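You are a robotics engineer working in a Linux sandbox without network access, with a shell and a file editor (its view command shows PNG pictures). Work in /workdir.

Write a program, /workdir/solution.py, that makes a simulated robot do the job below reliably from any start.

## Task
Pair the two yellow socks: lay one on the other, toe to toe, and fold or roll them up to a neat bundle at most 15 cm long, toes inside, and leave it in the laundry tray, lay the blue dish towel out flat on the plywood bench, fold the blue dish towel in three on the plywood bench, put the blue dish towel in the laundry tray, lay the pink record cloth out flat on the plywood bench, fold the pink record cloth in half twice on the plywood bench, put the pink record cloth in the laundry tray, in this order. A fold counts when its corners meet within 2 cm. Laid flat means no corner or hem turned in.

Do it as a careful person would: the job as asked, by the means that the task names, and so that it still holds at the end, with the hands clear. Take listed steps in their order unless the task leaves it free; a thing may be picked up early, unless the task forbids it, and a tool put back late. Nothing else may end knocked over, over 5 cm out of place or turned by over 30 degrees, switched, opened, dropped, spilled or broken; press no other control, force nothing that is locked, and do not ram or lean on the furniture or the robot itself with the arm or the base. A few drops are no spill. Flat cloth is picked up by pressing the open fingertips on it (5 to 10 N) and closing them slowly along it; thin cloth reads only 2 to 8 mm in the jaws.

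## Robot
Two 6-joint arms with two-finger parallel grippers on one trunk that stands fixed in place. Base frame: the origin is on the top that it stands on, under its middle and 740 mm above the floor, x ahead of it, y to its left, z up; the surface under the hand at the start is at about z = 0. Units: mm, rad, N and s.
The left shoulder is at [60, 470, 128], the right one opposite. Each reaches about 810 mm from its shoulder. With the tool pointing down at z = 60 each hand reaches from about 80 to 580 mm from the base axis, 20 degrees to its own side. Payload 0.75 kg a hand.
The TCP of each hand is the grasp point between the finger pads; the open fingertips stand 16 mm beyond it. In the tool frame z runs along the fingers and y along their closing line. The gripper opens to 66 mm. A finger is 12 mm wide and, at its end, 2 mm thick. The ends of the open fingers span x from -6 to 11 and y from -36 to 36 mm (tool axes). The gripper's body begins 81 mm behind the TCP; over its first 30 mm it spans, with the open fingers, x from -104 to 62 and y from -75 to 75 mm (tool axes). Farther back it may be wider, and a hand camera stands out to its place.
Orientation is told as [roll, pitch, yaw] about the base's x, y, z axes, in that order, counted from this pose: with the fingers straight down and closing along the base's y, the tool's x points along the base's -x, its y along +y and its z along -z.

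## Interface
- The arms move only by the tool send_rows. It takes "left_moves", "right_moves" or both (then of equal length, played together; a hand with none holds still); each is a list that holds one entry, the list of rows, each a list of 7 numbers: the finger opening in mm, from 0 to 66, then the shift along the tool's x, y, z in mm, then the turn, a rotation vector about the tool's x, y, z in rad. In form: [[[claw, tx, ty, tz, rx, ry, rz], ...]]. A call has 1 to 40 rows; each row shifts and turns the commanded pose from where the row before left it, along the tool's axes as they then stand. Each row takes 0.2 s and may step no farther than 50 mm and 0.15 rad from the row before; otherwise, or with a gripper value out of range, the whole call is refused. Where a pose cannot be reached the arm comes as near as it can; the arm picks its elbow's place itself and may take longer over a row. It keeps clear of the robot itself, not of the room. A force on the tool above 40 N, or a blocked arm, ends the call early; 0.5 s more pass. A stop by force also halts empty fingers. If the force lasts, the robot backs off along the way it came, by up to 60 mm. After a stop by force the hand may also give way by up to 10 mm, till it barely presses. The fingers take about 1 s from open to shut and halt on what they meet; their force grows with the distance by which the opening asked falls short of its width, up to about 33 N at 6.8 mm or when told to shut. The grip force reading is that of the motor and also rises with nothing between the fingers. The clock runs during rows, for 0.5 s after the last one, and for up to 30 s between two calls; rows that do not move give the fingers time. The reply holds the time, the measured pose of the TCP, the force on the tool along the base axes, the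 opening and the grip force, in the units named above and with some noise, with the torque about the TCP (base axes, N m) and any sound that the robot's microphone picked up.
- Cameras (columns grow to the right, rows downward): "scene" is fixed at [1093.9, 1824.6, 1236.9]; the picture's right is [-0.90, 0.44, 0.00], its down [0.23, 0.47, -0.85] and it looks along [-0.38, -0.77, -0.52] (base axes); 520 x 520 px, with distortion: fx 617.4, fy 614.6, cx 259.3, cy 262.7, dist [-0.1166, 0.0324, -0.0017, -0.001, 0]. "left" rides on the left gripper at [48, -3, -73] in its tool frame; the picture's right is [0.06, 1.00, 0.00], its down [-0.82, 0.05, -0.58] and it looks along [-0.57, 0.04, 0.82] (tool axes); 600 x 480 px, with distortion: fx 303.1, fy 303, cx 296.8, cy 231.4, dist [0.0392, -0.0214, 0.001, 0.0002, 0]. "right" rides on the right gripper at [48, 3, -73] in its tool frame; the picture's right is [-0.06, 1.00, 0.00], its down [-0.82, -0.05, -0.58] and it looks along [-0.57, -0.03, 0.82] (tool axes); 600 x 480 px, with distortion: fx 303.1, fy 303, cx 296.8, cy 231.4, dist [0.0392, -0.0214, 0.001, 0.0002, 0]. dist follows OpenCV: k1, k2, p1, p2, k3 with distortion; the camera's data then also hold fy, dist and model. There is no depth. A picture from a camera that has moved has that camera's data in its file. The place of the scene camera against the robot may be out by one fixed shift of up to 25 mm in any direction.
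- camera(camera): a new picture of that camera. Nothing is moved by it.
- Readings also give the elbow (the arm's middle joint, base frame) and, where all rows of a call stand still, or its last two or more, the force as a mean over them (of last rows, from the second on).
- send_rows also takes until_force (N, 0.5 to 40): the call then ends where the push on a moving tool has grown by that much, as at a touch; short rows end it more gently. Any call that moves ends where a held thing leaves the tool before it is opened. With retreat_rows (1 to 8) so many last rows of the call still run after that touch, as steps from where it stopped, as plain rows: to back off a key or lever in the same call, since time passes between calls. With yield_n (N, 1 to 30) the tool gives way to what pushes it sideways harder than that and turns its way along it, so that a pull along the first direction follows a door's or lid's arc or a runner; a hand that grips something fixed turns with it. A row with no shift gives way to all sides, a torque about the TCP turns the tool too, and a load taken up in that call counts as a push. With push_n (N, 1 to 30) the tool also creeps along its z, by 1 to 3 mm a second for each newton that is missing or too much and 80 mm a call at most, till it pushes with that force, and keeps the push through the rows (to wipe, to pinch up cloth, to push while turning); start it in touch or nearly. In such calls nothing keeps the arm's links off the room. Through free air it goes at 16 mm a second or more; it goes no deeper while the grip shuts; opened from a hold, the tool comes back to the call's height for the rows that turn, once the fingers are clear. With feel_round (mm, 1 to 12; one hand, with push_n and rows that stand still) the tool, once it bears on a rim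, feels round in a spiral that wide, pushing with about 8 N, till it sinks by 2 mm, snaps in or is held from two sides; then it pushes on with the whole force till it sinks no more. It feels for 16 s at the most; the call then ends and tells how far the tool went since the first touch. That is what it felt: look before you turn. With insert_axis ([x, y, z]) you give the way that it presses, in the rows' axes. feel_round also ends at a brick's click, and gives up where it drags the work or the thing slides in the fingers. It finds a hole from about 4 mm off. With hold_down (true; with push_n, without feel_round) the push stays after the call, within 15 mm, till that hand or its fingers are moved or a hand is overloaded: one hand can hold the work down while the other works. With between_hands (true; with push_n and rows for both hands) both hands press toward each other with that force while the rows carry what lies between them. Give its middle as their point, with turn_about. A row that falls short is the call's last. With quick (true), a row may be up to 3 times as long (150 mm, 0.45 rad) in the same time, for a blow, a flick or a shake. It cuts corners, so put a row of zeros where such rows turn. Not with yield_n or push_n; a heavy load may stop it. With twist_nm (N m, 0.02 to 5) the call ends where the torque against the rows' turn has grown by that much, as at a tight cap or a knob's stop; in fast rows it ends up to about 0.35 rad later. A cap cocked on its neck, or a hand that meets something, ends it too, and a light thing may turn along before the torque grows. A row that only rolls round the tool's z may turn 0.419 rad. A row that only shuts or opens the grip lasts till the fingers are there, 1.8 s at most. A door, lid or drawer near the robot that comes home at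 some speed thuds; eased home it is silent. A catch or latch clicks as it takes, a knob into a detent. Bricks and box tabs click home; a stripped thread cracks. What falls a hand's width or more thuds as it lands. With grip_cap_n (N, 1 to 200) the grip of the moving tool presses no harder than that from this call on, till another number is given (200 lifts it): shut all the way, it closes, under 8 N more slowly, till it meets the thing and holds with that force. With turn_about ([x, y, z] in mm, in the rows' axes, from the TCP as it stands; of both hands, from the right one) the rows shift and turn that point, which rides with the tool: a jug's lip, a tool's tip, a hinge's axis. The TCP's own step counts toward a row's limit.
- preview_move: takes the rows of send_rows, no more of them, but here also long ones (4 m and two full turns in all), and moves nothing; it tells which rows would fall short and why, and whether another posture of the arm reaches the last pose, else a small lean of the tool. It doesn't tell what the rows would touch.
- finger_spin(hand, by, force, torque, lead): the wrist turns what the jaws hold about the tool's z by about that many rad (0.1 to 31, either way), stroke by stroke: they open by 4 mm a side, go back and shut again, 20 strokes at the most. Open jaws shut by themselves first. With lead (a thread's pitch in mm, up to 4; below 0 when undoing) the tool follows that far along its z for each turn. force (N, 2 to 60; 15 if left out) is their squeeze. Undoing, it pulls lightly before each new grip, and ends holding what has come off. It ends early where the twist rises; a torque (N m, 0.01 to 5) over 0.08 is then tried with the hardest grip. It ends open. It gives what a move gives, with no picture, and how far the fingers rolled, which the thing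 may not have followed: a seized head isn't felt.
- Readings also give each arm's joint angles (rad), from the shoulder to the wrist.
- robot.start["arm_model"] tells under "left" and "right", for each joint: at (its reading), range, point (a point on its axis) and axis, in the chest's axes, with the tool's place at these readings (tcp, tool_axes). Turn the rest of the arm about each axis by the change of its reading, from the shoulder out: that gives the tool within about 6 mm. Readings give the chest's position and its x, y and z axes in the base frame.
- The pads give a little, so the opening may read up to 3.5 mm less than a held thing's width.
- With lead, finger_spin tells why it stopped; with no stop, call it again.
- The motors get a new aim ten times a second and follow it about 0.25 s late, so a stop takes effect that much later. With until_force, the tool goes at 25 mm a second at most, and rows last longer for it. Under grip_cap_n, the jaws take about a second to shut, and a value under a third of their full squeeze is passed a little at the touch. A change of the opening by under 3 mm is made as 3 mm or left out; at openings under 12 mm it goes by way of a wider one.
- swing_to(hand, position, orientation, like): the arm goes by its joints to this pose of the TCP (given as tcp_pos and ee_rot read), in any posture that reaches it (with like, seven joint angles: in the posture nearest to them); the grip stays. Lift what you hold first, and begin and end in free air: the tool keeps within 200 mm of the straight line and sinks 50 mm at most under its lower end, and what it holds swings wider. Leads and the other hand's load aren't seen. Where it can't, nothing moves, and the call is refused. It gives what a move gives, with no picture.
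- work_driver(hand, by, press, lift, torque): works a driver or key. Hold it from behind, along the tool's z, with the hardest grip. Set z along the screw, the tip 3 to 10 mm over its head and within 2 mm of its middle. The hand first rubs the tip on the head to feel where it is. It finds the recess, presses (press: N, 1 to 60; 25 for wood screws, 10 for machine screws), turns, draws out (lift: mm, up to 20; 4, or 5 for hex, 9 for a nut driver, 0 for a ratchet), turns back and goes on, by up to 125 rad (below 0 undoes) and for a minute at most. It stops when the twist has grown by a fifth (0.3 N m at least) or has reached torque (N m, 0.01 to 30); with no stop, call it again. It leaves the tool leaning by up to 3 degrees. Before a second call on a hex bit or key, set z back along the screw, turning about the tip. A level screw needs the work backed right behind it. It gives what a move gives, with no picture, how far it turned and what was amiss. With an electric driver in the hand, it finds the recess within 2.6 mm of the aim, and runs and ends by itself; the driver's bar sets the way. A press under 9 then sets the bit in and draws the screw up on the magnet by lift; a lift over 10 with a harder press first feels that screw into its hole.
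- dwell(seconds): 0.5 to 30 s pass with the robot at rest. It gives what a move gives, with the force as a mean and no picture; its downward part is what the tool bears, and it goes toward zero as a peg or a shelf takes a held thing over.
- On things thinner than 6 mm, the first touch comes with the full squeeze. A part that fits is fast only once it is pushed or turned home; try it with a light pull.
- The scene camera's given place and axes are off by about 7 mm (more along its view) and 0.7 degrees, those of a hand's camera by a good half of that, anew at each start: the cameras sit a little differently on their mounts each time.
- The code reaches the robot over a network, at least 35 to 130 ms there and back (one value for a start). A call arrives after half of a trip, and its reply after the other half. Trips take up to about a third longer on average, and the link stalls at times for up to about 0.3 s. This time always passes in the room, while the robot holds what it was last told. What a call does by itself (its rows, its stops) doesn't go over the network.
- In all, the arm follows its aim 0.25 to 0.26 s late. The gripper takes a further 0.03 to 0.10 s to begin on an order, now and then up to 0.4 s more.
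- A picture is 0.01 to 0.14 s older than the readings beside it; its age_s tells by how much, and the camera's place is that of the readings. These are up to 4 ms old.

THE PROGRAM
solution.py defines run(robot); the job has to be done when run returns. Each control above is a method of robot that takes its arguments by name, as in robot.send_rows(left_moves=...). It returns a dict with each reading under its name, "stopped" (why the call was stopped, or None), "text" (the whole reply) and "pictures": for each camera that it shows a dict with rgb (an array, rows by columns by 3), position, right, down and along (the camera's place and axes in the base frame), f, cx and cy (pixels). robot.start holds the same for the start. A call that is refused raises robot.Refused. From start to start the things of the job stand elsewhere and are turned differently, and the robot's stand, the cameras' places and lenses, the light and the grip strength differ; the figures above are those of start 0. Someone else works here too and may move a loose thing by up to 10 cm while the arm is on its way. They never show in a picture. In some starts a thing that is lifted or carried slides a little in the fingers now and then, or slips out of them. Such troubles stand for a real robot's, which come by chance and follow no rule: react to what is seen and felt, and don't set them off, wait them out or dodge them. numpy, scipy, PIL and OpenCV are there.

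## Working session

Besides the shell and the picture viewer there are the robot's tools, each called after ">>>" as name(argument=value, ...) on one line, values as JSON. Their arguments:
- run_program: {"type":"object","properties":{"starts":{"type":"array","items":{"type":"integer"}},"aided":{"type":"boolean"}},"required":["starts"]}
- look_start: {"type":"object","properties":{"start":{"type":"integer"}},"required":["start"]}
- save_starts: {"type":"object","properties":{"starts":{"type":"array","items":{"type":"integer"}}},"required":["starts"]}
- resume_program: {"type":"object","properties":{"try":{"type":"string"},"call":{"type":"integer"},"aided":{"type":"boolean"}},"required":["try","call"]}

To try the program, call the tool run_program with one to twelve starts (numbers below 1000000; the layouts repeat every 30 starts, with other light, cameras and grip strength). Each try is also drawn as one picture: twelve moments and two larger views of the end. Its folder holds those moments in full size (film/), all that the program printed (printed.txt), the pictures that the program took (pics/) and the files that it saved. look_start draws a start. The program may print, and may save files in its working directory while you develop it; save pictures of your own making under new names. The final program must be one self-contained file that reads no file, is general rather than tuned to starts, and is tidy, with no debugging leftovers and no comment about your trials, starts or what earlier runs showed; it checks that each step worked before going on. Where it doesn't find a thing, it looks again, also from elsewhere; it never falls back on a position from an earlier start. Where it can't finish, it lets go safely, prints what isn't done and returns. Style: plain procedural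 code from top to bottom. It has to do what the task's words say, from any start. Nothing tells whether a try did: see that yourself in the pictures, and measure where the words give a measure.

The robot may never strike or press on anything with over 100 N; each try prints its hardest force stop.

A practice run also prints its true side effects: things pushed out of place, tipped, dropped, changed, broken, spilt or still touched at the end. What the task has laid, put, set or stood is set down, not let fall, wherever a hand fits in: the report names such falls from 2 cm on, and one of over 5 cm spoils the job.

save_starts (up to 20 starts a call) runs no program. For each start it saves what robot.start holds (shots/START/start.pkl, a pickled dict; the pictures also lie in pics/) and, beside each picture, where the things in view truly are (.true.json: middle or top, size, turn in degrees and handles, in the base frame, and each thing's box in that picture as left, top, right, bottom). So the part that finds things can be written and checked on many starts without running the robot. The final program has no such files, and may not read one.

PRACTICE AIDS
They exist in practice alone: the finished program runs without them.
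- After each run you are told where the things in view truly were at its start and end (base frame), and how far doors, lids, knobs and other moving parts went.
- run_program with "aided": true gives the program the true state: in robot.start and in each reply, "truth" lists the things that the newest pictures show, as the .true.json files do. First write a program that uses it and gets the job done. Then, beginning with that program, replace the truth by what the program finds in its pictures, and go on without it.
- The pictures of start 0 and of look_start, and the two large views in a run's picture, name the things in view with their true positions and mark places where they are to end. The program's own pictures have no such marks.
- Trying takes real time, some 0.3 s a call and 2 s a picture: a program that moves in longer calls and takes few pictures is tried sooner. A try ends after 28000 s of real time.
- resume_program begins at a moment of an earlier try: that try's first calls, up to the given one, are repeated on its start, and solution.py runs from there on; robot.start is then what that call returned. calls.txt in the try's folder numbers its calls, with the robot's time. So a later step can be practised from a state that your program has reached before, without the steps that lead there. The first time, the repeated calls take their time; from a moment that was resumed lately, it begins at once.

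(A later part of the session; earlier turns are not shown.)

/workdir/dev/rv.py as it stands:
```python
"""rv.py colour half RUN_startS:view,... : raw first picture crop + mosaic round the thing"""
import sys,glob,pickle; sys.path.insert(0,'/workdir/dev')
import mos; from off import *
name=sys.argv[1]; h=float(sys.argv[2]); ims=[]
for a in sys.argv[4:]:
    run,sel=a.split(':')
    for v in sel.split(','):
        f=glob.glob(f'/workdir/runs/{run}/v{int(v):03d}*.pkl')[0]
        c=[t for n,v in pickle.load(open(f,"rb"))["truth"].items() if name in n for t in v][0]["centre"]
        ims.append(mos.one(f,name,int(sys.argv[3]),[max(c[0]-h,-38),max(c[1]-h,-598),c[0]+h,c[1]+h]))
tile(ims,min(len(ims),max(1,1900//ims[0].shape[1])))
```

```bash
cd /workdir/dev; python3 tl.py 041 | cut -c1-190
```

```text
== start211
  flat t=70.7..197.6 .22 .53 .74 .99 .98
    skew -16 | v28 t197 diag 21 sides [257, 272, 397, 403] z [10, 1, 1, 13] top 16
    pulled 11 -1
    skew -6 | v31 t211 diag 11 sides [259, 271, 406, 415] z [8, 1, 1, 11] top 12
    fold | v33 t224 diag 20 sides [261, 270, 344, 348] z [9, 1, 1, 12] top 40
    size [143.4 275.58] fill 0.99 | v36 t240 [[588,164,1],[607,-105,1],[465,-118,2],[454,146,15]] top 18
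    gap 28 [-1. 1.] | v37 t242 [[588,164,1],[607,-105,1],[465,-118,2],[454,146,15]] top 18
  flat t=242.8..440.0 .35 .33 .38 .56 .80 .99 .99 1.00
    skew 4 | v62 t440 diag 9 sides [269, 270, 390, 403] z [6, 17, 1, 1] top 17
    fold | v64 t450 diag 10 sides [269, 269, 334, 339] z [6, 17, 2, 1] top 40
    size [141.37 274.74] fill 0.98 | v67 t467 [[581,-121,2],[589,149,6],[453,154,3],[448,-112,2]] top 17
    gap 6 [-1. 1.] | v68 t469 [[581,-121,2],[589,149,6],[453,154,3],[448,-112,2]] top 17
    gap 8 [-1. -1.] | v69 t471 [[581,-121,2],[589,149,6],[453,154,3],[448,-112,2]] top 17
    gap 4 [1. 1.] | v70 t474 [[581,-121,2],[589,149,6],[453,154,3],[448,-112,2]] top 17
    gap 6 [ 1. -1.] | v71 t477 [[581,-121,2],[589,149,6],[453,154,3],[448,-112,2]] top 17
    scooped | v74 t498 [[580,-117,2],[566,127,56],[472,146,43],[447,-106,2]] top 68
    size [140.77 283.14] fill 0.96 | v77 t510 [[503,325,9],[455,594,5],[345,593,15],[368,324,10]] top 27
    gap 15 [-1. 1.] | v78 t513 [[503,325,9],[455,594,5],[345,593,15],[368,324,10]] top 27
    gap 2 [-1. -1.] | v79 t515 [[503,325,9],[455,594,5],[345,593,15],[368,324,10]] top 27
    gap 19 [1. 1.] | v80 t518 [[503,325,9],[455,594,5],[345,593,15],[368,324,10]] top 27
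    gap 11 [ 1. -1.] | v81 t522 [[503,325,9],[455,594,5],[345,593,15],[368,324,10]] top 27
    done b 522.2

== start213
  flat t=85.6..200.9 .30 .44 .48 .63 1.02
    skew -0 | v19 t200 diag 0 sides [253, 259, 259, 259] z [9, 6, 2, 10] top 10
    fold | v20 t210 [[252,158,9],[458,145,5],[446,-113,2],[253,-106,10]] top 43
    size [130.69 275.19] fill 0.97 | v22 t227 pairs [-2,-15] [-15,13] z [10, 8, 1, 8] top 17
    gap 7 [-1. 1.] | v23 t229 pairs [-2,-15] [-15,13] z [10, 8, 1, 8] top 17
    gap 22 [-1. -1.] | v24 t231 pairs [-2,-15] [-15,13] z [10, 8, 1, 8] top 17
  flat t=231.1..568.4 .52 .49 .55 .37 .50 .65 .65 .69 .44 .39 .95 1.02 .98
    skew -17 | v63 t568 diag 18 sides [241, 251, 256, 264] z [1, 10, 1, 1] top 17
    pulled 11 1
    skew -1 | v66 t582 diag 4 sides [247, 256, 257, 266] z [1, 10, 1, 1] top 17
    fold | v67 t591 [[459,118,1],[258,132,11],[240,-122,1],[417,-143,1]] top 42
    crashed SystemError: time cap

== start215
  flat t=62.4..318.2 .21 .40 .73 .80 .85 1.00 .97 1.01 1.00
    skew 9 | v41 t318 diag 12 sides [266, 273, 405, 406] z [7, 12, 9, 4] top 12
    fold | v43 t329 diag 13 sides [269, 272, 349, 352] z [8, 12, 10, 4] top 42
    size [143.25 2762] fill 0.98 | v46 t348 [[573,-134,1],[556,139,7],[419,135,12],[433,-134,6]] top 18
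    gap 4 [-1. 1.] | v47 t349 [[573,-134,1],[556,139,7],[419,135,12],[433,-134,6]] top 18
    gap 11 [-1. -1.] | v48 t351 [[573,-134,1],[556,139,7],[419,135,12],[433,-134,6]] top 18
    gap 5 [1. 1.] | v49 t354 [[573,-134,1],[556,139,7],[419,135,12],[433,-134,6]] top 18
    gap 10 [ 1. -1.] | v50 t356 [[573,-134,1],[556,139,7],[419,135,12],[433,-134,6]] top 18
    scooped | v53 t374 [[573,-129,3],[527,123,34],[439,73,83],[432,-121,5]] top 83
    size [1408 294.67] fill 0.95 | v56 t385 [[461,303,7],[428,576,5],[309,585,25],[326,319,13]] top 34
  flat t=385.7..585.4 .35 .32 .37 .51 1.01 1.00 1.01 1.01
    crashed SystemError: time cap

== start216
  flat t=80.1..198.9 .31 .40 .37 .49 .99
    skew -14 | v19 t198 diag 19 sides [252, 258, 258, 262] z [1, 10, 9, 9] top 11
    pulled 9 -2
    skew -12 | v22 t211 diag 12 sides [255, 261, 263, 264] z [1, 10, 8, 9] top 11
    pulled 9 -1
    skew end | v25 t224 diag 5 sides [259, 260, 263, 263] z [1, 10, 8, 9] top 11
    fold | v26 t233 [[445,170,1],[259,155,10],[257,-109,8],[461,-90,9]] top 44
    size [130.6 267.7] fill 0.97 | v28 t247 pairs [-3,13] [-5,-13] z [1, 11, 9, 1] top 14
    gap 19 [-1. 1.] | v29 t249 pairs [-3,13] [-5,-13] z [1, 11, 9, 1] top 14
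  flat t=249.2..420.5 .51 .54 .38 .48 .49 .96 .98
    skew -13 | v51 t420 diag 9 sides [256, 258, 258, 259] z [1, 1, 1, 1] top 12
    pulled 9 -2
    skew -6 | v54 t433 diag 4 sides [260, 261, 261, 262] z [1, 1, 1, 1] top 11
    fold | v55 t441 [[460,161,1],[464,-96,1],[253,-103,2],[254,158,1]] top 44
    size [131.2 258.8] fill 0.99 | v57 t457 pairs [-3,-3] [-5,-4] z [4, 6, 7, 2] top 11
    gap 10 [-1. 1.] | v58 t459 pairs [-3,-3] [-5,-4] z [4, 6, 7, 2] top 11
    gap 2 [-1. -1.] | v59 t461 pairs [-3,-3] [-5,-4] z [4, 6, 7, 2] top 11
    overhang -398 [03 1. ] | v60 t462 pairs [-3,-3] [-5,-4] z [4, 6, 7, 2] top 11
    overhang 20 [03 1. ] | v62 t476 pairs [-3,-2] [-5,-5] z [4, -15, -15, 2] top 10
    fold | v62 t476 pairs [-3,-2] [-5,-5] z [4, -15, -15, 2] top 10
    gripped [-1.14  2.62  0.3  -0.02 -0.    0.02] 1.8/33.0
    over [-6. -2.] depth 21 | v62 t487 SPREAD 90 [[4,43,4],[1,-47,97],[-4,-34,96],[-1,38,2]] top 98
    size [132.34 1349] fill 0.98 | v65 t495 SPREAD 9 [[2,-3,2],[1,-1,7],[-1,6,5],[-2,-3,3]] top 22
    gap 10 [-1. 1.] | v66 t497 SPREAD 9 [[2,-3,2],[1,-1,7],[-1,6,5],[-2,-3,3]] top 22
    overhang -240 [ 0.68 -0.73] | v71 t520 SPREAD 9 [[2,-3,2],[1,-1,7],[-1,6,5],[-2,-3,3]] top 22
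    overhang 36 [-01 1. ] | v74 t534 SPREAD 10 [[0,4,-7],[0,1,4],[-3,-6,-1],[3,1,-8]] top 22
    gripped [ 0.1   3.96  2.32 -0.01 -0.01  0.02] 3.0/33.1
    scooped | v74 t541 SPREAD 9 [[0,4,8],[-2,0,14],[-2,-5,11],[3,0,9]] top 22
    landed | v74 t549 SPREAD 10 [[-1,0,7],[5,3,14],[-5,0,11],[-1,-2,8]] top 22
    size [133.22 136.4 ] fill 0.97 | v79 t572 SPREAD 11 [[0,0,7],[6,2,14],[-5,0,11],[0,-3,8]] top 21
    gap 9 [-1. -1.] | v80 t574 SPREAD 11 [[0,0,7],[6,2,14],[-5,0,11],[0,-3,8]] top 21
    done p 574.2

== start218
  flat t=89.0..181.2 .25 .36 .73 1.00 1.00
    skew 5 | v17 t181 diag 7 sides [251, 255, 257, 259] z [5, 6, 1, 2] top 10
    fold | v18 t190 [[241,140,2],[259,-119,5],[437,-118,1],[428,143,1]] top 45
    size [138. 270.] fill 0.95 | v20 t204 pairs [26,-12] [30,-8] z [3, 4, 2, 1] top 16
    gap 9 [-1. 1.] | v21 t206 pairs [26,-12] [30,-8] z [3, 4, 2, 1] top 16
    gap 32 [-1. -1.] | v22 t208 pairs [26,-12] [30,-8] z [3, 4, 2, 1] top 16
  flat t=208.5..424.4 .53 .36 .38 .42 .50 .81 .87 .84 1.01
    skew -10 | v48 t424 diag 8 sides [248, 256, 259, 259] z [6, 6, 1, 1] top 13
    pulled 8 -2
    skew -3 | v51 t437 diag 3 sides [255, 256, 259, 262] z [6, 5, 1, 1] top 11
    fold | v52 t445 [[423,161,3],[458,-96,5],[256,-107,1],[254,144,1]] top 42
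    size [1303 270.91] fill 0.97 | v54 t460 pairs [-3,-9] [-24,-18] z [4, 1, 5, 1] top 17
    gap 29 [-1. 1.] | v55 t462 pairs [-3,-9] [-24,-18] z [4, 1, 5, 1] top 17
  flat t=462.5..585.9 .51 .42 .34 .48 .95 .94
    crashed SystemError: time cap

== start220
  flat t=75.9..183.5 .27 .46 .57 .80 1.02
    skew -15 | v18 t183 diag 15 sides [256, 259, 260, 264] z [1, 11, 4, 1] top 11
    pulled 10 -4
    skew -7 | v21 t196 diag 7 sides [259, 262, 265, 266] z [1, 12, 4, 1] top 12
    fold | v22 t205 [[458,154,1],[255,155,12],[247,-112,3],[458,-109,1]] top 42
    size [132. 268.] fill 0.98 | v24 t218 pairs [1,-5] [0,8] z [1, 13, 5, 5] top 13
    gap 9 [-1. 1.] | v25 t220 pairs [1,-5] [0,8] z [1, 13, 5, 5] top 13
    gap 2 [-1. -1.] | v26 t222 pairs [1,-5] [0,8] z [1, 13, 5, 5] top 13
    overhang -391 [0. 1.] | v27 t224 pairs [1,-5] [0,8] z [1, 13, 5, 5] top 13
    overhang 20 [01 1. ] | v30 t237 pairs [1,-5] [-1,7] z [1, 13, -9, -6] top 13
    fold | v30 t237 pairs [1,-5] [-1,7] z [1, 13, -9, -6] top 13
    gripped [-1.43  1.83  1.   -0.02 -0.01  0.02] 2.3/4.3
    over [-6. -4.] depth 20 | v30 t248 SPREAD 72 [[1,36,1],[2,32,13],[-1,-32,90],[-1,-36,84]] top 96
    size [132.95 1341] fill 10 | v33 t256 SPREAD 11 [[-1,-2,1],[-3,-4,1],[2,6,7],[1,-1,7]] top 14
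    gap 9 [-1. 1.] | v34 t257 SPREAD 11 [[-1,-2,1],[-3,-4,1],[2,6,7],[1,-1,7]] top 14
    overhang -246 [ 0.68 -0.73] | v40 t281 SPREAD 11 [[-1,-2,1],[-3,-4,1],[2,6,7],[1,-1,7]] top 14
    overhang 29 [0.18 0.98] | v42 t294 SPREAD 11 [[1,2,-7],[4,1,-3],[-7,-2,4],[1,1,3]] top 14
    overhang 31 [0.16 0.99] | v44 t303 SPREAD 10 [[1,2,-8],[4,1,-4],[-6,-2,3],[1,1,3]] top 14
    gripped [ 0.28  2.31  2.53 -0.02 -0.    0.02] 3.0/33.1
    scooped | v44 t310 SPREAD 9 [[1,1,8],[4,0,11],[-5,-2,13],[1,0,13]] top 14
    landed | v44 t317 SPREAD 9 [[-2,-3,5],[0,-2,7],[-4,3,11],[5,1,10]] top 18
    size [133.24 134.73] fill 0.99 | v49 t340 SPREAD 10 [[-2,-2,5],[1,-2,7],[-4,4,12],[6,1,10]] top 18
    gap 9 [-1. -1.] | v50 t342 SPREAD 10 [[-2,-2,5],[1,-2,7],[-4,4,12],[6,1,10]] top 18
    done p 342.2

== start221
  flat t=83.7..269.4 .28 .32 .38 .54 .55 .89 .91 .96
    skew -0 | v34 t269 diag 7 sides [221, 223, 261, 262] z [2, 11, 8, 1] top 11
    fold | v35 t278 [[361,-108,1],[376,156,11],[234,173,5],[211,-88,3]] top 39
    size [142.78 275.39] fill 0.95 | v37 t293 pairs [20,9] [22,8] z [3, 12, 16, 15] top 16
    gap 39 [1. 1.] | v38 t295 pairs [20,9] [22,8] z [3, 12, 16, 15] top 16
  flat t=295.5..536.3 .56 .66 .78 .94 .92 .70 .95 .95 1.02 1.02 .97
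    skew -1 | v72 t536 diag 9 sides [222, 224, 258, 263] z [1, 14, 4, 1] top 14
    fold | v73 t546 [[352,-113,1],[379,150,14],[221,166,4],[215,-88,1]] top 40
    size [139.58 270.38] fill 0.94 | v75 t561 pairs [17,6] [21,-1] z [2, 16, 16, 15] top 17
    gap 26 [1. 1.] | v76 t563 pairs [17,6] [21,-1] z [2, 16, 16, 15] top 17
  flat t=563.2..590.5 .53 .66
    crashed SystemError: time cap

== start223
  flat t=76.2..199.3 .22 .48 .77 1.00 .98
    skew 14 | v28 t199 diag 17 sides [272, 272, 395, 401] z [7, 1, 1, 14] top 17
    pulled 10 -1
    skew 5 | v32 t213 diag 8 sides [273, 274, 406, 407] z [7, 1, 1, 15] top 15
    fold | v34 t225 diag 12 sides [274, 274, 343, 344] z [4, 1, 1, 15] top 39
    size [139.22 276.85] fill 0.99 | v37 t240 [[439,134,10],[426,-136,2],[562,-148,1],[574,126,4]] top 11
    gap 2 [-1. 1.] | v38 t242 [[439,134,10],[426,-136,2],[562,-148,1],[574,126,4]] top 11
    gap 8 [-1. -1.] | v39 t244 [[439,134,10],[426,-136,2],[562,-148,1],[574,126,4]] top 11
    gap 3 [1. 1.] | v40 t247 [[439,134,10],[426,-136,2],[562,-148,1],[574,126,4]] top 11
    gap 5 [ 1. -1.] | v41 t250 [[439,134,10],[426,-136,2],[562,-148,1],[574,126,4]] top 11
    scooped | v44 t267 [[453,108,62],[426,-129,2],[561,-143,1],[528,111,12]] top 62
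    size [1405 289.43] fill 0.95 | v47 t280 [[299,609,5],[253,346,15],[381,306,5],[362,538,5]] top 27
    gap 11 [-1. 1.] | v48 t283 [[299,609,5],[253,346,15],[381,306,5],[362,538,5]] top 27
    gap 17 [-1. -1.] | v49 t285 [[299,609,5],[253,346,15],[381,306,5],[362,538,5]] top 27
    gap 6 [1. 1.] | v50 t287 [[299,609,5],[253,346,15],[381,306,5],[362,538,5]] top 27
    gap 15 [ 1. -1.] | v51 t291 [[299,609,5],[253,346,15],[381,306,5],[362,538,5]] top 27
    done b 291.2

== start224
  flat t=80.5..339.7 .32 .48 .80 1.04 1.06 1.04 1.04 .98 .98 .93 .93 1.01
    skew 8 | v43 t339 diag 6 sides [221, 238, 242, 262] z [1, 10, 5, 11] top 17
    fold | v44 t348 [[201,156,1],[171,-86,13],[353,-112,1],[364,152,11]] top 38
    size [131.79 282.62] fill 0.97 | v46 t363 pairs [-1,-11] [2,-29] z [14, 1, 3, 18] top 18
    gap 12 [1. 1.] | v47 t365 pairs [-1,-11] [2,-29] z [14, 1, 3, 18] top 18
    gap 36 [ 1. -1.] | v48 t367 pairs [-1,-11] [2,-29] z [14, 1, 3, 18] top 18
  flat t=367.7..459.0 .54 .62 1.03 1.03 1.00
    skew 15 | v63 t459 diag 18 sides [224, 240, 244, 265] z [1, 10, 1, 13] top 18
    pulled 10 -3
    skew 7 | v66 t472 diag 4 sides [225, 246, 248, 266] z [1, 10, 1, 13] top 17
    fold | v67 t487 [[209,163,1],[161,-79,10],[362,-104,1],[352,163,9]] top 37
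    size [137.72 277. ] fill 0.96 | v69 t502 pairs [16,-14] [-28,0] z [2, 1, 1, 14] top 16
    gap 38 [1. 1.] | v70 t504 pairs [16,-14] [-28,0] z [2, 1, 1, 14] top 16
  flat t=504.0..585.0 .55 .75 1.03 1.02
    crashed SystemError: time cap

== start226
  flat t=79.7..166.8 .32 .38 .78 1.02
    skew -4 | v15 t166 diag 7 sides [251, 255, 259, 261] z [3, 13, 8, 1] top 13
    fold | v16 t176 [[451,163,2],[252,149,12],[259,-110,12],[469,-96,1]] top 41
    size [128. 266.] fill 11 | v18 t190 pairs [-2,6] [-4,-8] z [2, 13, 13, 1] top 13
    gap 18 [-1. 1.] | v19 t192 pairs [-2,6] [-4,-8] z [2, 13, 13, 1] top 13
    gap 11 [-1. -1.] | v20 t194 pairs [-2,6] [-4,-8] z [2, 13, 13, 1] top 13
    overhang -393 [0. 1.] | v21 t196 pairs [-2,6] [-4,-8] z [2, 13, 13, 1] top 13
    overhang 16 [04 1. ] | v24 t210 pairs [-4,-8] [1,11] z [2, 13, 4, -9] top 13
    overhang 23 [02 1. ] | v27 t221 pairs [-3,-8] [0,13] z [2, 13, -9, -16] top 13
    fold | v27 t221 pairs [-3,-8] [0,13] z [2, 13, -9, -16] top 13
    gripped [-0.19  2.65 -1.22 -0.02 -0.01  0.02] 11.3/20.9
    over [-6. -6.] depth 24 | v27 t232 SPREAD 98 [[2,40,3],[-1,32,13],[2,-13,89],[-1,-58,89]] top 100
    size [132.5 134.39] fill 0.99 | v30 t240 SPREAD 12 [[3,-2,1],[-4,-4,4],[-1,8,4],[2,-1,8]] top 19
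    gap 13 [-1. 1.] | v31 t241 SPREAD 12 [[3,-2,1],[-4,-4,4],[-1,8,4],[2,-1,8]] top 19
    overhang -239 [ 0.69 -0.72] | v36 t264 SPREAD 12 [[3,-2,1],[-4,-4,4],[-1,8,4],[2,-1,8]] top 19
    overhang 31 [06 1. ] | v39 t278 SPREAD 12 [[-1,5,-8],[6,0,-3],[-5,-5,-5],[0,1,2]] top 17
    gripped [-0.35  3.46  0.09 -0.02 -0.    0.02] 3.2/20.9
    scooped | v39 t286 SPREAD 13 [[-1,5,7],[6,0,11],[-5,-6,12],[-1,1,12]] top 18
    landed | v39 t293 SPREAD 10 [[-2,1,5],[0,-1,10],[-5,0,12],[5,1,11]] top 18
    size [130.72 131.85] fill 0.99 | v44 t316 SPREAD 9 [[-2,1,5],[1,-2,10],[-4,0,12],[5,-1,11]] top 18
    gap 8 [-1. -1.] | v45 t318 SPREAD 9 [[-2,1,5],[1,-2,10],[-4,0,12],[5,-1,11]] top 18
    done p 318.2

== start227
  flat t=74.8..205.5 .23 .34 .51 .77 1.03
    skew 9 | v27 t205 diag 13 sides [267, 270, 405, 412] z [1, 1, 1, 11] top 11
    pulled 7 -2
    skew 3 | v30 t218 diag 7 sides [268, 271, 411, 414] z [1, 1, 1, 12] top 12
    fold | v32 t229 diag 7 sides [267, 273, 341, 350] z [3, 1, 1, 12] top 42
    size [140.14 280.62] fill 0.98 | v35 t247 [[445,144,7],[428,-118,2],[566,-136,1],[582,138,3]] top 18
    gap 7 [-1. 1.] | v36 t249 [[445,144,7],[428,-118,2],[566,-136,1],[582,138,3]] top 18
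    gap 10 [-1. -1.] | v37 t251 [[445,144,7],[428,-118,2],[566,-136,1],[582,138,3]] top 18
    gap 11 [1. 1.] | v38 t254 [[445,144,7],[428,-118,2],[566,-136,1],[582,138,3]] top 18
    gap 9 [ 1. -1.] | v39 t257 [[445,144,7],[428,-118,2],[566,-136,1],[582,138,3]] top 18
    scooped | v42 t272 [[476,96,81],[428,-111,2],[565,-129,1],[569,129,35]] top 81
    size [139.89 280.84] fill 0.96 | v45 t285 [[320,590,13],[307,325,8],[438,304,5],[368,516,5]] top 28
    gap 4 [-1. 1.] | v46 t288 [[320,590,13],[307,325,8],[438,304,5],[368,516,5]] top 28
    gap 8 [-1. -1.] | v47 t290 [[320,590,13],[307,325,8],[438,304,5],[368,516,5]] top 28
    gap 4 [1. 1.] | v48 t293 [[320,590,13],[307,325,8],[438,304,5],[368,516,5]] top 28
    gap 12 [ 1. -1.] | v49 t296 [[320,590,13],[307,325,8],[438,304,5],[368,516,5]] top 28
    done b 296.9

== start229
  flat t=82.5..251.3 .27 .38 .58 .53 .57 .78 1.00
    skew 10 | v25 t251 diag 11 sides [252, 252, 257, 261] z [1, 12, 1, 14] top 14
    pulled 8 -1
    skew 5 | v28 t264 diag 7 sides [256, 257, 260, 261] z [1, 13, 1, 16] top 16
    fold | v29 t279 diag 25 sides [196, 207, 261, 261] z [1, 12, 1, 16] top 40
    size [133.62 276.88] fill 0.95 | v31 t294 pairs [14,8] [4,16] z [1, 13, 1, 1] top 13
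    gap 18 [1. 1.] | v32 t296 pairs [14,8] [4,16] z [1, 13, 1, 1] top 13
    gap 21 [ 1. -1.] | v33 t298 pairs [14,8] [4,16] z [1, 13, 1, 1] top 13
  flat t=298.6..465.0 .52 .44 .53 .50 .97 1.02 1.02
    skew -3 | v52 t465 diag 6 sides [257, 258, 263, 263] z [7, 1, 1, 1] top 9
    fold | v53 t472 diag 6 sides [213, 215, 261, 263] z [6, 1, 1, 2] top 42
    size [131.42 269.78] fill 0.99 | v55 t489 pairs [0,-3] [1,-3] z [8, 2, 1, 5] top 8
    gap 5 [1. 1.] | v56 t491 pairs [0,-3] [1,-3] z [8, 2, 1, 5] top 8
    gap 5 [ 1. -1.] | v57 t493 pairs [0,-3] [1,-3] z [8, 2, 1, 5] top 8
    overhang -386 [-0. 1.] | v58 t496 pairs [0,-3] [1,-3] z [8, 2, 1, 5] top 8
    overhang 21 [0. 1.] | v61 t510 pairs [0,0] [1,-3] z [8, -2, -9, 5] top 8
    fold | v61 t510 pairs [0,0] [1,-3] z [8, -2, -9, 5] top 8
    gripped [ -2.12   6.77 -16.19   0.03  -0.05  -0.02] 33.0/33.0
    gripped [-1.32  4.29 -0.27 -0.02 -0.01  0.02] 2.0/6.8
    over [0. 0.] depth 16 | v61 t537 SPREAD 93 [[1,44,8],[-3,-38,86],[-1,-49,91],[2,42,5]] top 94
    size [132. 134.] fill 11 | v64 t546 SPREAD 3 [[-1,2,5],[-1,1,9],[0,-1,10],[0,-1,4]] top 14
    gap 4 [1. 1.] | v65 t548 SPREAD 3 [[-1,2,5],[-1,1,9],[0,-1,10],[0,-1,4]] top 14
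    overhang -247 [-0.7 -0.71] | v71 t573 SPREAD 3 [[-1,2,5],[-1,1,9],[0,-1,10],[0,-1,4]] top 14
    overhang 36 [-02 1. ] | v74 t587 SPREAD 9 [[2,-1,-9],[0,-3,-3],[-3,-2,-2],[-1,6,-19]] top 13
    gripped [ -1.58   4.63 -15.75   0.01  -0.02  -0.03] 33.3/32.9
    crashed SystemError: time cap
```

```bash
cd /workdir/dev; python3 rv.py pink 170 2 041_start221:34,37,72 041_start224:43,46,66 041_start218:17,20,51,54 041_start213:19,22; python3 -c "
import cv2; print(cv2.imread('/workdir/pics/v.png').shape)"
```

```text
(1020, 1700, 3)
```

View /workdir/pics/v.png

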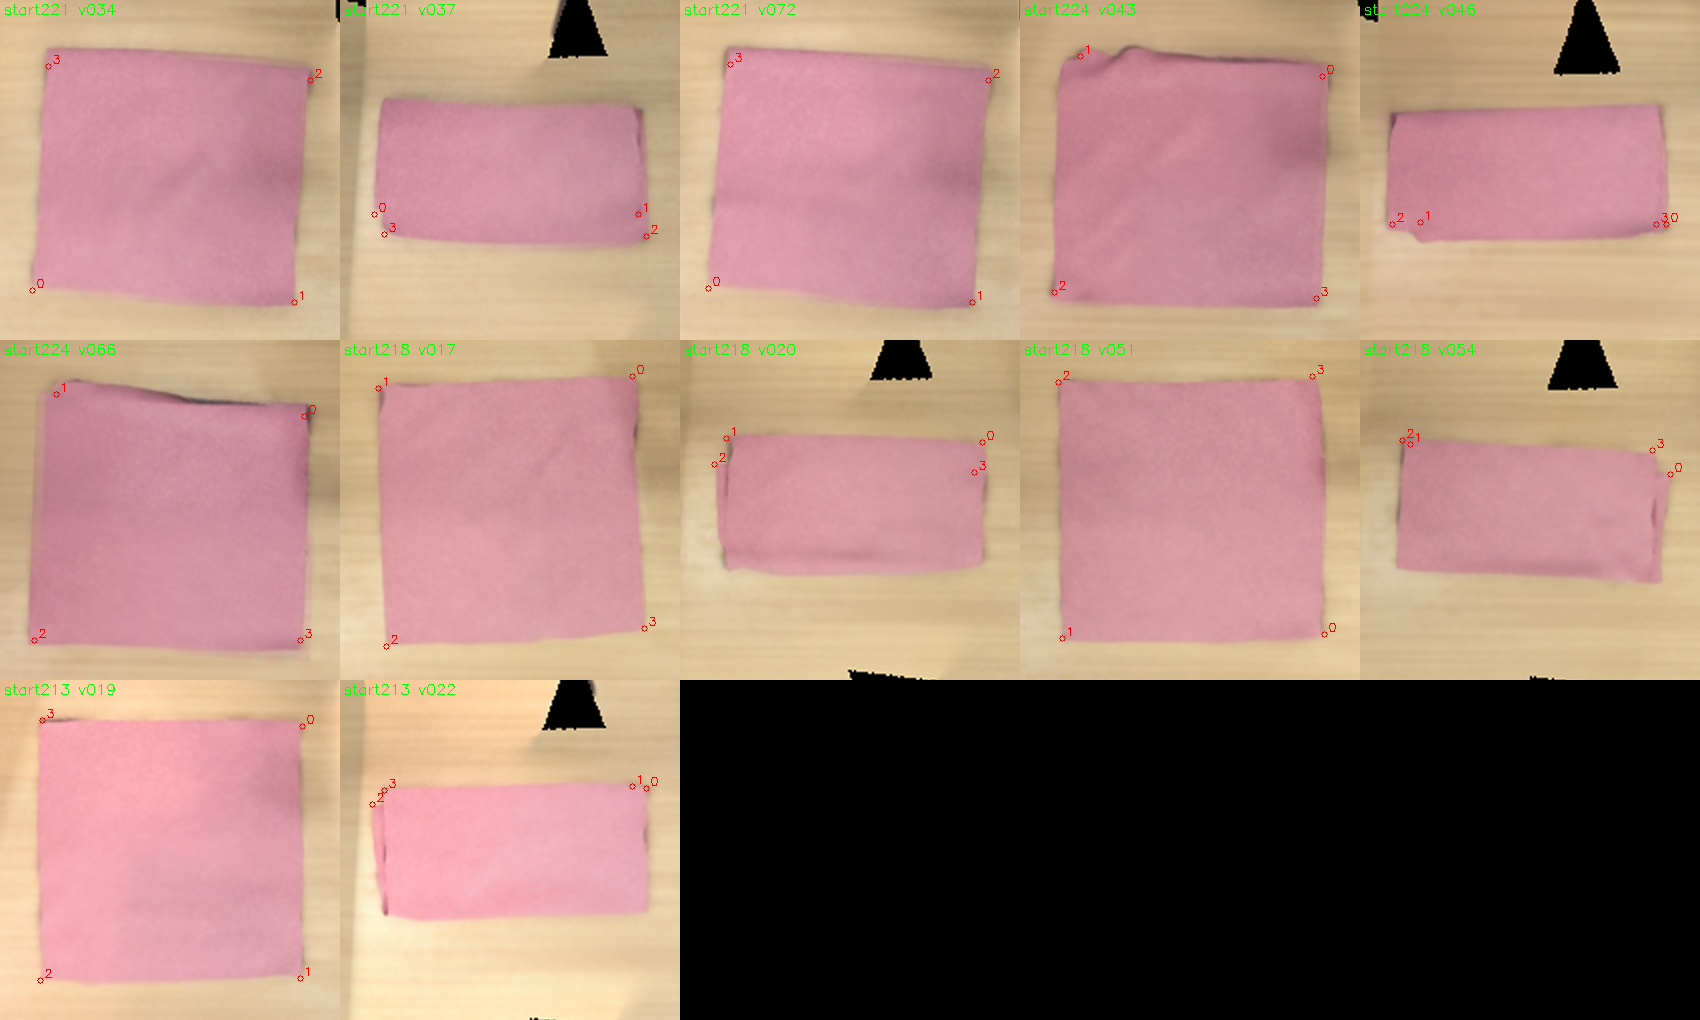

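```bash
cd /workdir/dev; cat f2.py; python3 f2.py 041 | cut -c1-230; for s in 221 224; do grep -E "RES (flatten|flat\?|lay|hold|trail)" ../runs/041_start$s/log.txt | sed -E 's/array//g; s/ open .*//; s/\.[0-9]+\]/]/g' | cut -c1-190; done
```

```text
"""f2.py RUN: first folds of the pink cloth, corner by corner"""
import re,glob,sys,numpy as np,ast
def cs(l):
    m=re.search(r'view (\d+) t (\S+) (\[\[.*?\]\]) open (\S+) top (\S+)',l); return m and (np.array(ast.literal_eval(m.group(3))),m.group(1))
for R in sys.argv[1:]:
  for d in sorted(glob.glob('/workdir/runs/%s_start*'%R),key=lambda d:int(d.split('start')[1])):
    L=[l for l in open(d+'/log.txt') if l.startswith('RES')]; lay=''; flat=None; laid=None; st=0
    for l in L:
        w=l.split()
        if w[1]=='lay': lay=w[2]; st=0
        if w[1]=='flatten': flat=cs(l); st+=1
        if w[1]=='skew': flat=cs(l)
        if w[1]=='laid': laid=cs(l)
        if w[1]=='size' and flat and 'off' in l:
            c0=flat[0]; c,v=cs(l); v0=flat[1]; flat=None
            if max(np.linalg.norm(a-b) for a in c0 for b in c0)>420: continue
            off=ast.literal_eval(re.search(r'off (\[\[.*?\]\])',l).group(1)); m=c0.mean(0); o=[]
            for far in (0,1):
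                for left in (0,1):
                    i=[k for k in range(4) if (c0[k,0]>m[0])==far and (c0[k,1]>m[1])==left][0]
                    o.append('%s%s z%-2d->%-9s z%-2d'%('top bot'.split()[far],'RL'[left],c0[i,2],str(off[i]).replace(' ',''),c[i,2]))
            print(d[-12:].replace('_start',':'),'v%s-%s'%(v0,v),lay[:3],st,' | '.join(o))
041:213 v19-22 tow 1 topR z10->[0,17]    z8  | topL z9 ->[6,0]     z10 | botR z2 ->[15,4]    z1  | botL z6 ->[4,-15]   z8 
041:216 v25-28 tow 1 topR z8 ->[10,-1]   z9  | topL z10->[10,-10]  z11 | botR z9 ->[7,12]    z1  | botL z1 ->[15,3]    z1 
041:216 v54-57 tow 2 topR z1 ->[7,-2]    z7  | topL z1 ->[5,-2]    z2  | botR z1 ->[10,1]    z6  | botL z1 ->[10,2]    z4 
041:218 v17-20 tow 2 topR z6 ->[6,11]    z4  | topL z5 ->[2,-6]    z3  | botR z1 ->[32,-1]   z2  | botL z2 ->[32,-14]  z1 
041:218 v51-54 tow 1 topR z1 ->[0,-2]    z5  | topL z1 ->[-3,-21]  z1  | botR z5 ->[3,7]     z1  | botL z6 ->[21,-3]   z4 
041:220 v21-24 tow 1 topR z4 ->[1,-6]    z5  | topL z12->[6,-8]    z13 | botR z1 ->[1,2]     z5  | botL z1 ->[5,-3]    z1 
041:221 v34-37 awa 1 topR z1 ->[-2,11]   z15 | topL z8 ->[-13,-3]  z16 | botR z2 ->[-22,2]   z3  | botL z11->[-35,-11] z12
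041:221 v72-75 awa 1 topR z1 ->[0,6]     z15 | topL z4 ->[-14,-3]  z16 | botR z1 ->[-17,0]   z2  | botL z14->[-35,-2]  z16
041:224 v43-46 awa 1 topR z10->[-17,34]  z1  | topL z1 ->[-11,-4]  z14 | botR z5 ->[-15,5]   z3  | botL z11->[-12,-15] z18
041:224 v66-69 awa 1 topR z10->[-17,20]  z1  | topL z1 ->[-9,-4]   z2  | botR z1 ->[-1,6]    z1  | botL z13->[-37,-4]  z14
041:226 v15-18 tow 1 topR z8 ->[7,1]     z13 | topL z13->[2,-7]    z13 | botR z1 ->[5,7]     z1  | botL z3 ->[6,1]     z2 
041:229 v28-31 awa 1 topR z16->[2,10]    z1  | topL z1 ->[5,-4]    z1  | botR z1 ->[-12,2]   z1  | botL z13->[1,-20]   z13
041:229 v52-55 awa 1 topR z1 ->[3,-3]    z1  | topL z1 ->[9,-5]    z5  | botR z1 ->[3,0]     z2  | botL z7 ->[8,-2]    z8 
RES flatten 0 share 0.28 view 8 t 83.7 [[269, -380, 1], [242, -315, 1], [228, -174, 1], [219, -305, 47]]
RES trail right (([ 226.13, -205]), ([-0.57, -0])) [ 442.77 -197]
RES flatten 1 share 0.32 view 11 t 108.4 [[307, -4, 1], [296, -56, 4], [465, -229, 7], [310, -100, 18]]
RES trail right (([315.89, -45]), ([ 0.27, -0])) [ 442.77 -197]
RES flatten 2 share 0.38 view 15 t 134.1 [[422, -227, 1], [402, -163, 4], [319, 12, 1], [357, -93, 13]]
RES hold 2.0 ({'left': (([311.71, -17]), ([-0.87, -0.5 ])), 'right': (([ 415.78, -203]), ([-0.87, -0.5 ]))}, -0.510941354670456)
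RES lay toward 220 259.0 [([ 0.6 , -0]), ([0.6 , 0])]
RES flatten 3 share 0.54 view 19 t 162.2 [[218, -123, 5], [210, -53, 4], [186, 153, 21], [334, 45, 1]]
RES hold 3.4 ({'left': (([214.58, 130]), ([ 0.99, -0])), 'right': (([215.96, -80]), ([ 0.99, -0]))}, -0.0065557399526010585)
RES lay away 218 259.0 [([-0.6 , -0]), ([-0.6 ,  0])]
RES flatten 4 share 0.55 view 23 t 187.8 [[419, -130, 7], [405, -46, 3], [473, 140, 1], [254, 27, 1]]
RES hold 1.1 ({'left': (([465.72, 109]), ([ 0.49, -0])), 'right': (([301.47, -17.3 ]), ([ 0.49, -0]))}, 0.9146953209984048)
RES lay away 215 259.0 [([-0.6 , -0]), ([-0.6 ,  0])]
RES flatten 5 share 0.89 view 27 t 212.7 [[242, -100, 3], [232, 149, 2], [449, 149, 11], [471, -86, 13]]
RES flat? [[251.0, 240], [243.0, 248]] 19.6 [[258.0, -58], [433.0, -64], [269.0, 108], [435.0, 110]]
RES flatten 6 share 0.91 view 30 t 241.8 [[237, -106, 4], [232, 150, 2], [449, 150, 7], [473, -90, 11]]
RES flat? [[246.0, 240], [252.0, 247]] 14.3 [[432.0, -65]]
RES hold -2.4 ({'left': (([262.43, 133]), ([ 1.  , -0])), 'right': (([257.66, -86.  ]), ([ 1., -0.]))}, 0.021711642539280707)
RES lay away 223 259.0 [([-0.6 , -0]), ([-0.6 ,  0])]
RES flatten 7 share 0.96 view 34 t 269.4 [[423, -108, 2], [435, 153, 11], [214, 169, 8], [200, -93, 1]]
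RES flat? [[242.0, 250], [264.0, 254]] 8.8 []
RES flatten 0 share 0.56 view 38 t 295.5 [[425, -164, 3], [425, 100, 12], [447, 108, 16], [445, -155, 15]]
RES hold 2.7 ({'left': (([383.16,  83]), ([ 1.  , -0])), 'right': (([ 373.35, -141]), ([ 1.  , -0]))}, 0.0434660505619604)
RES lay away 226 259.0 [([-0.6 , -0]), ([-0.6 ,  0])]
RES flatten 1 share 0.66 view 41 t 320.6 [[491, -63, 1], [405, 131, 1], [286, 146, 6], [302, -117, 1]]
RES hold 0.2 ({'left': (([308.6 , 129]), ([1.  , 0])), 'right': (([ 318.62, -101]), ([1.  , 0]))}, -0.0433567829360193)
RES lay away 231 259.0 [([-0.6 , -0]), ([-0.6 ,  0])]
RES flatten 2 share 0.78 view 45 t 347.5 [[244, -97, 4], [268, 162, 1], [440, 145, 17], [445, -93, 3]]
RES hold 0.3 ({'left': (([301.42, 141]), ([ 1. , -0])), 'right': (([278.02, -84.6 ]), ([ 1. , -0]))}, 0.10321506038898143)
RES lay away 227 259.0 [([-0.6 , -0]), ([-0.6 ,  0])]
RES flatten 3 share 0.94 view 49 t 373.8 [[421, -116, 1], [433, 146, 13], [221, 160, 6], [205, -88, 1]]
RES flat? [[240.0, 246], [260.0, 264]] 16.0 [[214.0, -64], [232.0, 122], [404.0, 113]]
RES flatten 4 share 0.92 view 51 t 395.6 [[404, -129, 1], [398, 134, 12], [200, 132, 5], [175, -122, 1]]
RES flat? [[240.0, 228], [254.0, 266]] 22.7 [[215.0, 98], [370.0, 101]]
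RES hold -4.8 ({'left': (([213.86, 120]), ([1., 0.])), 'right': (([ 193.29, -102]), ([ 1.  , -0]))}, 0.09200839426193763)
RES lay away 224 259.0 [([-0.6 , -0]), ([-0.6 ,  0])]
RES flatten 5 share 0.70 view 54 t 425.1 [[266, -96, 6], [309, 162, 1], [448, 144, 5], [455, -102, 2]]
RES hold 3.4 ({'left': (([341.99, 136]), ([ 0.98, -0])), 'right': (([300.14, -85]), ([ 0.98, -0]))}, 0.18659132025610692)
RES lay away 226 259.0 [([-0.6 , -0]), ([-0.6 ,  0])]
RES flatten 6 share 0.95 view 58 t 452.4 [[426, -107, 1], [446, 151, 14], [239, 179, 1], [200, -79, 1]]
RES flat? [[247.0, 234], [262.0, 264]] 16.6 [[255.0, 135], [416.0, 122]]
RES flatten 7 share 0.95 view 61 t 468.8 [[426, -107, 1], [448, 150, 14], [242, 177, 1], [200, -79, 1]]
RES flat? [[246.0, 233], [264.0, 262]] 17.5 [[255.0, 135], [414.0, 120]]
RES hold -3.7 ({'left': (([254.92, 156.5 ]), ([ 0.99, -0.1 ])), 'right': (([215.6 , -71]), ([ 1. , -0]))}, 0.17049055938535673)
RES lay away 229 259.0 [([-0.6 , -0]), ([-0.6 ,  0])]
RES flatten 8 share 1.02 view 65 t 497.6 [[217, -114, 9], [216, 149, 1], [460, 149, 16], [463, -103, 15]]
RES flat? [[255.0, 265], [267.0, 259]] 16.6 [[444.0, 111]]
RES flatten 9 share 1.02 view 68 t 508.8 [[217, -114, 9], [216, 149, 1], [466, 149, 15], [464, -103, 15]]
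RES flat? [[249.0, 272], [266.0, 260]] 19.4 [[249.0, -82], [425.0, -74]]
RES hold -3.4 ({'left': (([247.  , 132]), ([ 1., -0.])), 'right': (([ 246.99, -101.1 ]), ([1.  , 0]))}, 7.44039954829745e-05)
RES lay away 231 259.0 [([-0.6 , -0]), ([-0.6 ,  0])]
RES flatten 10 share 0.97 view 72 t 536.3 [[421, -110, 1], [436, 153, 14], [214, 170, 4], [198, -88, 1]]
RES flat? [[238.0, 252], [262.0, 264]] 13.5 []
RES flatten 0 share 0.53 view 76 t 563.2 [[411, -168, 2], [424, 96, 16], [445, 95, 16], [428, -162, 15]]
RES hold 2.7 ({'left': (([380.32,  81]), ([ 1.  , -0])), 'right': (([ 362.54, -147]), ([ 1.  , -0]))}, 0.07774372043537081)
RES lay away 229 259.0 [([-0.6 , -0]), ([-0.6 ,  0])]
RES flatten 1 share 0.66 view 79 t 590.5 [[386, -102, 3], [446, 137, 1], [306, 168, 2], [288, -92, 1]]
RES hold 0.2 ({'left': (([327.98, 152]), ([ 1.  , -0])), 'right': (([309.53, -81]), ([ 1.  , -0]))}, 0.0788312000866851)
RES flatten 0 share 0.32 view 5 t 80.5 [[351, -399, 1], [307, -339, 1], [303, -169, 1], [323, -340, 29]]
RES trail right (([ 285.14, -209]), ([-0.43, -0.9 ])) [ 442.77 -197]
RES flatten 1 share 0.48 view 8 t 105.4 [[220, 57, 1], [352, -164, 1], [457, -204, 1], [393, -43, 2]]
RES hold 0.7 ({'left': (([251.6 ,  46]), ([0.93, 0])), 'right': (([ 341.99, -162]), ([0.93, 0]))}, -0.4074300107077251)
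RES lay away 226 259.0 [([-0.6 , -0]), ([-0.6 ,  0])]
RES flatten 2 share 0.80 view 12 t 132.6 [[433, 148, 1], [422, -90, 16], [268, -135, 8], [242, 121, 1]]
RES hold 0.3 ({'left': (([282.71, 109]), ([1.  , 0])), 'right': (([ 302.82, -120]), ([1.  , 0]))}, -0.08688804643757031)
RES lay away 232 259.0 [([-0.6 , -0]), ([-0.6 ,  0])]
RES flatten 3 share 1.04 view 16 t 160.1 [[176, 118, 2], [231, -129, 10], [477, -94, 1], [423, 159, 11]]
RES flat? [[257.0, 263], [262.0, 273]] 12.1 [[215.0, 86], [400.0, 127]]
RES flatten 4 share 1.06 view 18 t 178.6 [[124, 151, 2], [183, -97, 10], [430, -65, 1], [381, 186, 10]]
RES flat? [[259.0, 268], [267.0, 268]] 10.2 []
RES hold -3.8 ({'left': (([160.55, 140]), ([0.99, 0])), 'right': (([213.99, -88]), ([0.99, 0]))}, -0.22937908360663606)
RES lay away 235 259.0 [([-0.6 , -0]), ([-0.6 ,  0])]
RES flatten 5 share 1.04 view 22 t 204.8 [[419, 158, 6], [418, -86, 1], [183, -128, 10], [167, 133, 1]]
RES flat? [[256.0, 262], [272.0, 265]] 17.7 [[400.0, -73]]
RES flatten 6 share 1.04 view 25 t 215.1 [[420, 157, 6], [418, -87, 1], [183, -128, 10], [167, 133, 1]]
RES flat? [[254.0, 265], [273.0, 264]] 15.4 [[397.0, -73]]
RES hold -4.1 ({'left': (([207.44, 125]), ([1.  , 0])), 'right': (([ 217.34, -113]), ([1. , 0]))}, -0.0413887530770487)
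RES lay away 239 259.0 [([-0.6 , -0]), ([-0.6 ,  0])]
RES flatten 7 share 0.98 view 29 t 241.2 [[196, 172, 1], [181, -66, 14], [412, -112, 1], [423, 152, 11]]
RES flat? [[234.0, 249], [269.0, 271]] 17.4 [[225.0, -61], [385.0, -77]]
RES flatten 8 share 0.98 view 32 t 258.4 [[196, 172, 1], [183, -64, 15], [410, -112, 1], [423, 151, 11]]
RES flat? [[225.0, 254], [264.0, 277]] 25.8 [[231.0, -57], [381.0, -82]]
RES hold -4.9 ({'left': (([218.07, 154]), ([ 1.  , -0])), 'right': (([226.49, -79.8 ]), ([ 0.99, -0]))}, -0.035935478228346085)
RES lay away 235 259.0 [([-0.6 , -0]), ([-0.6 ,  0])]
RES flatten 9 share 0.93 view 36 t 284.6 [[420, 160, 9], [437, -75, 14], [210, -107, 5], [214, 157, 1]]
RES flat? [[227.0, 230], [273.0, 269]] 23.6 [[250.0, -75], [404.0, -70], [267.0, 26], [393.0, 94], [253.0, 125]]
RES flatten 10 share 0.93 view 39 t 315.0 [[413, 159, 7], [437, -73, 15], [209, -106, 4], [212, 155, 1]]
RES flat? [[226.0, 229], [274.0, 268]] 24.6 [[250.0, -75], [403.0, -69], [268.0, 26], [394.0, 94]]
RES hold -4.3 ({'left': (([253.83, 145]), ([1., 0.])), 'right': (([248.31, -94]), ([1.  , 0]))}, 0.022923144479570112)
RES lay away 240 259.0 [([-0.6 , -0]), ([-0.6 ,  0])]
RES flatten 11 share 1.01 view 43 t 339.7 [[202, 159, 1], [181, -83, 10], [418, -109, 5], [423, 153, 11]]
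RES flat? [[253.0, 247], [269.0, 266]] 14.7 []
RES flatten 0 share 0.54 view 48 t 367.7 [[418, 108, 14], [416, -138, 1], [418, -167, 3], [417, 97, 18]]
RES hold 2.7 ({'left': (([362.37,  87]), ([1.  , 0])), 'right': (([ 370.41, -146]), ([1.  , 0]))}, -0.034372723650275994)
RES lay away 234 259.0 [([-0.6 , -0]), ([-0.6 ,  0])]
RES flatten 1 share 0.62 view 52 t 395.5 [[287, 161, 1], [258, -75, 10], [342, -117, 3], [343, 146, 1]]
RES hold 0.5 ({'left': (([307.54, 149]), ([ 1.  , -0])), 'right': (([296.88, -84]), ([ 1.  , -0]))}, 0.04560932006469942)
RES lay away 234 259.0 [([-0.6 , -0]), ([-0.6 ,  0])]
RES flatten 2 share 1.03 view 56 t 421.6 [[441, 154, 9], [434, -88, 1], [198, -122, 8], [213, 138, 1]]
RES flat? [[262.0, 252], [272.0, 271]] 17.6 [[420.0, -75]]
RES flatten 3 share 1.03 view 59 t 431.8 [[440, 154, 10], [435, -90, 1], [198, -122, 8], [213, 138, 1]]
RES flat? [[260.0, 255], [272.0, 271]] 15.1 [[418.0, -74]]
RES hold -3.2 ({'left': (([236.01, 129]), ([1.  , 0])), 'right': (([ 231.5 , -110]), ([1.  , 0]))}, 0.018777947612217183)
RES lay away 240 259.0 [([-0.6 , -0]), ([-0.6 ,  0])]
RES flatten 4 share 1.00 view 63 t 459.0 [[200, 173, 1], [176, -70, 10], [413, -109, 1], [424, 156, 13]]
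RES flat? [[246.0, 244], [270.0, 269]] 9.7 []
RES flatten 0 share 0.55 view 70 t 504.0 [[431, 105, 2], [423, -144, 1], [439, -158, 1], [403, 105, 14]]
RES hold 1.6 ({'left': (([417.87,  43]), ([ 0.02, -1.  ])), 'right': (([ 377.29, -146]), ([-1.  , -0]))}, 0.2100042846845085)
RES lay toward 185 334.0 [([ 0.6 , -0]), ([0.6 , 0])]
RES flatten 1 share 0.75 view 73 t 541.2 [[222, 188, 15], [376, 30, 1], [182, -96, 8], [117, 146, 7]]
RES hold 0.6 ({'left': (([152.93, 138]), ([0.96, 0])), 'right': (([213.29, -76]), ([0.96, 0]))}, -0.2733824385084551)
RES lay away 224 259.0 [([-0.6 , -0]), ([-0.6 ,  0])]
RES flatten 2 share 1.03 view 77 t 567.7 [[172, 143, 9], [198, -104, 10], [430, -111, 1], [427, 149, 11]]
RES flat? [[248.0, 267], [267.0, 268]] 16.9 [[221.0, -82], [395.0, -79]]
RES flatten 3 share 1.02 view 80 t 585.0 [[172, 143, 8], [192, -107, 14], [429, -114, 1], [428, 149, 11]]
RES flat? [[236.0, 272], [264.0, 271]] 32.4 [[228.0, -78], [390.0, -81]]
RES hold -3.7 ({'left': (([205.47, 132]), ([1.  , 0])), 'right': (([224.8 , -99]), ([ 1.  , -0]))}, -0.08311454400648888)
RES lay away 233 259.0 [([-0.6 , -0]), ([-0.6 ,  0])]
```

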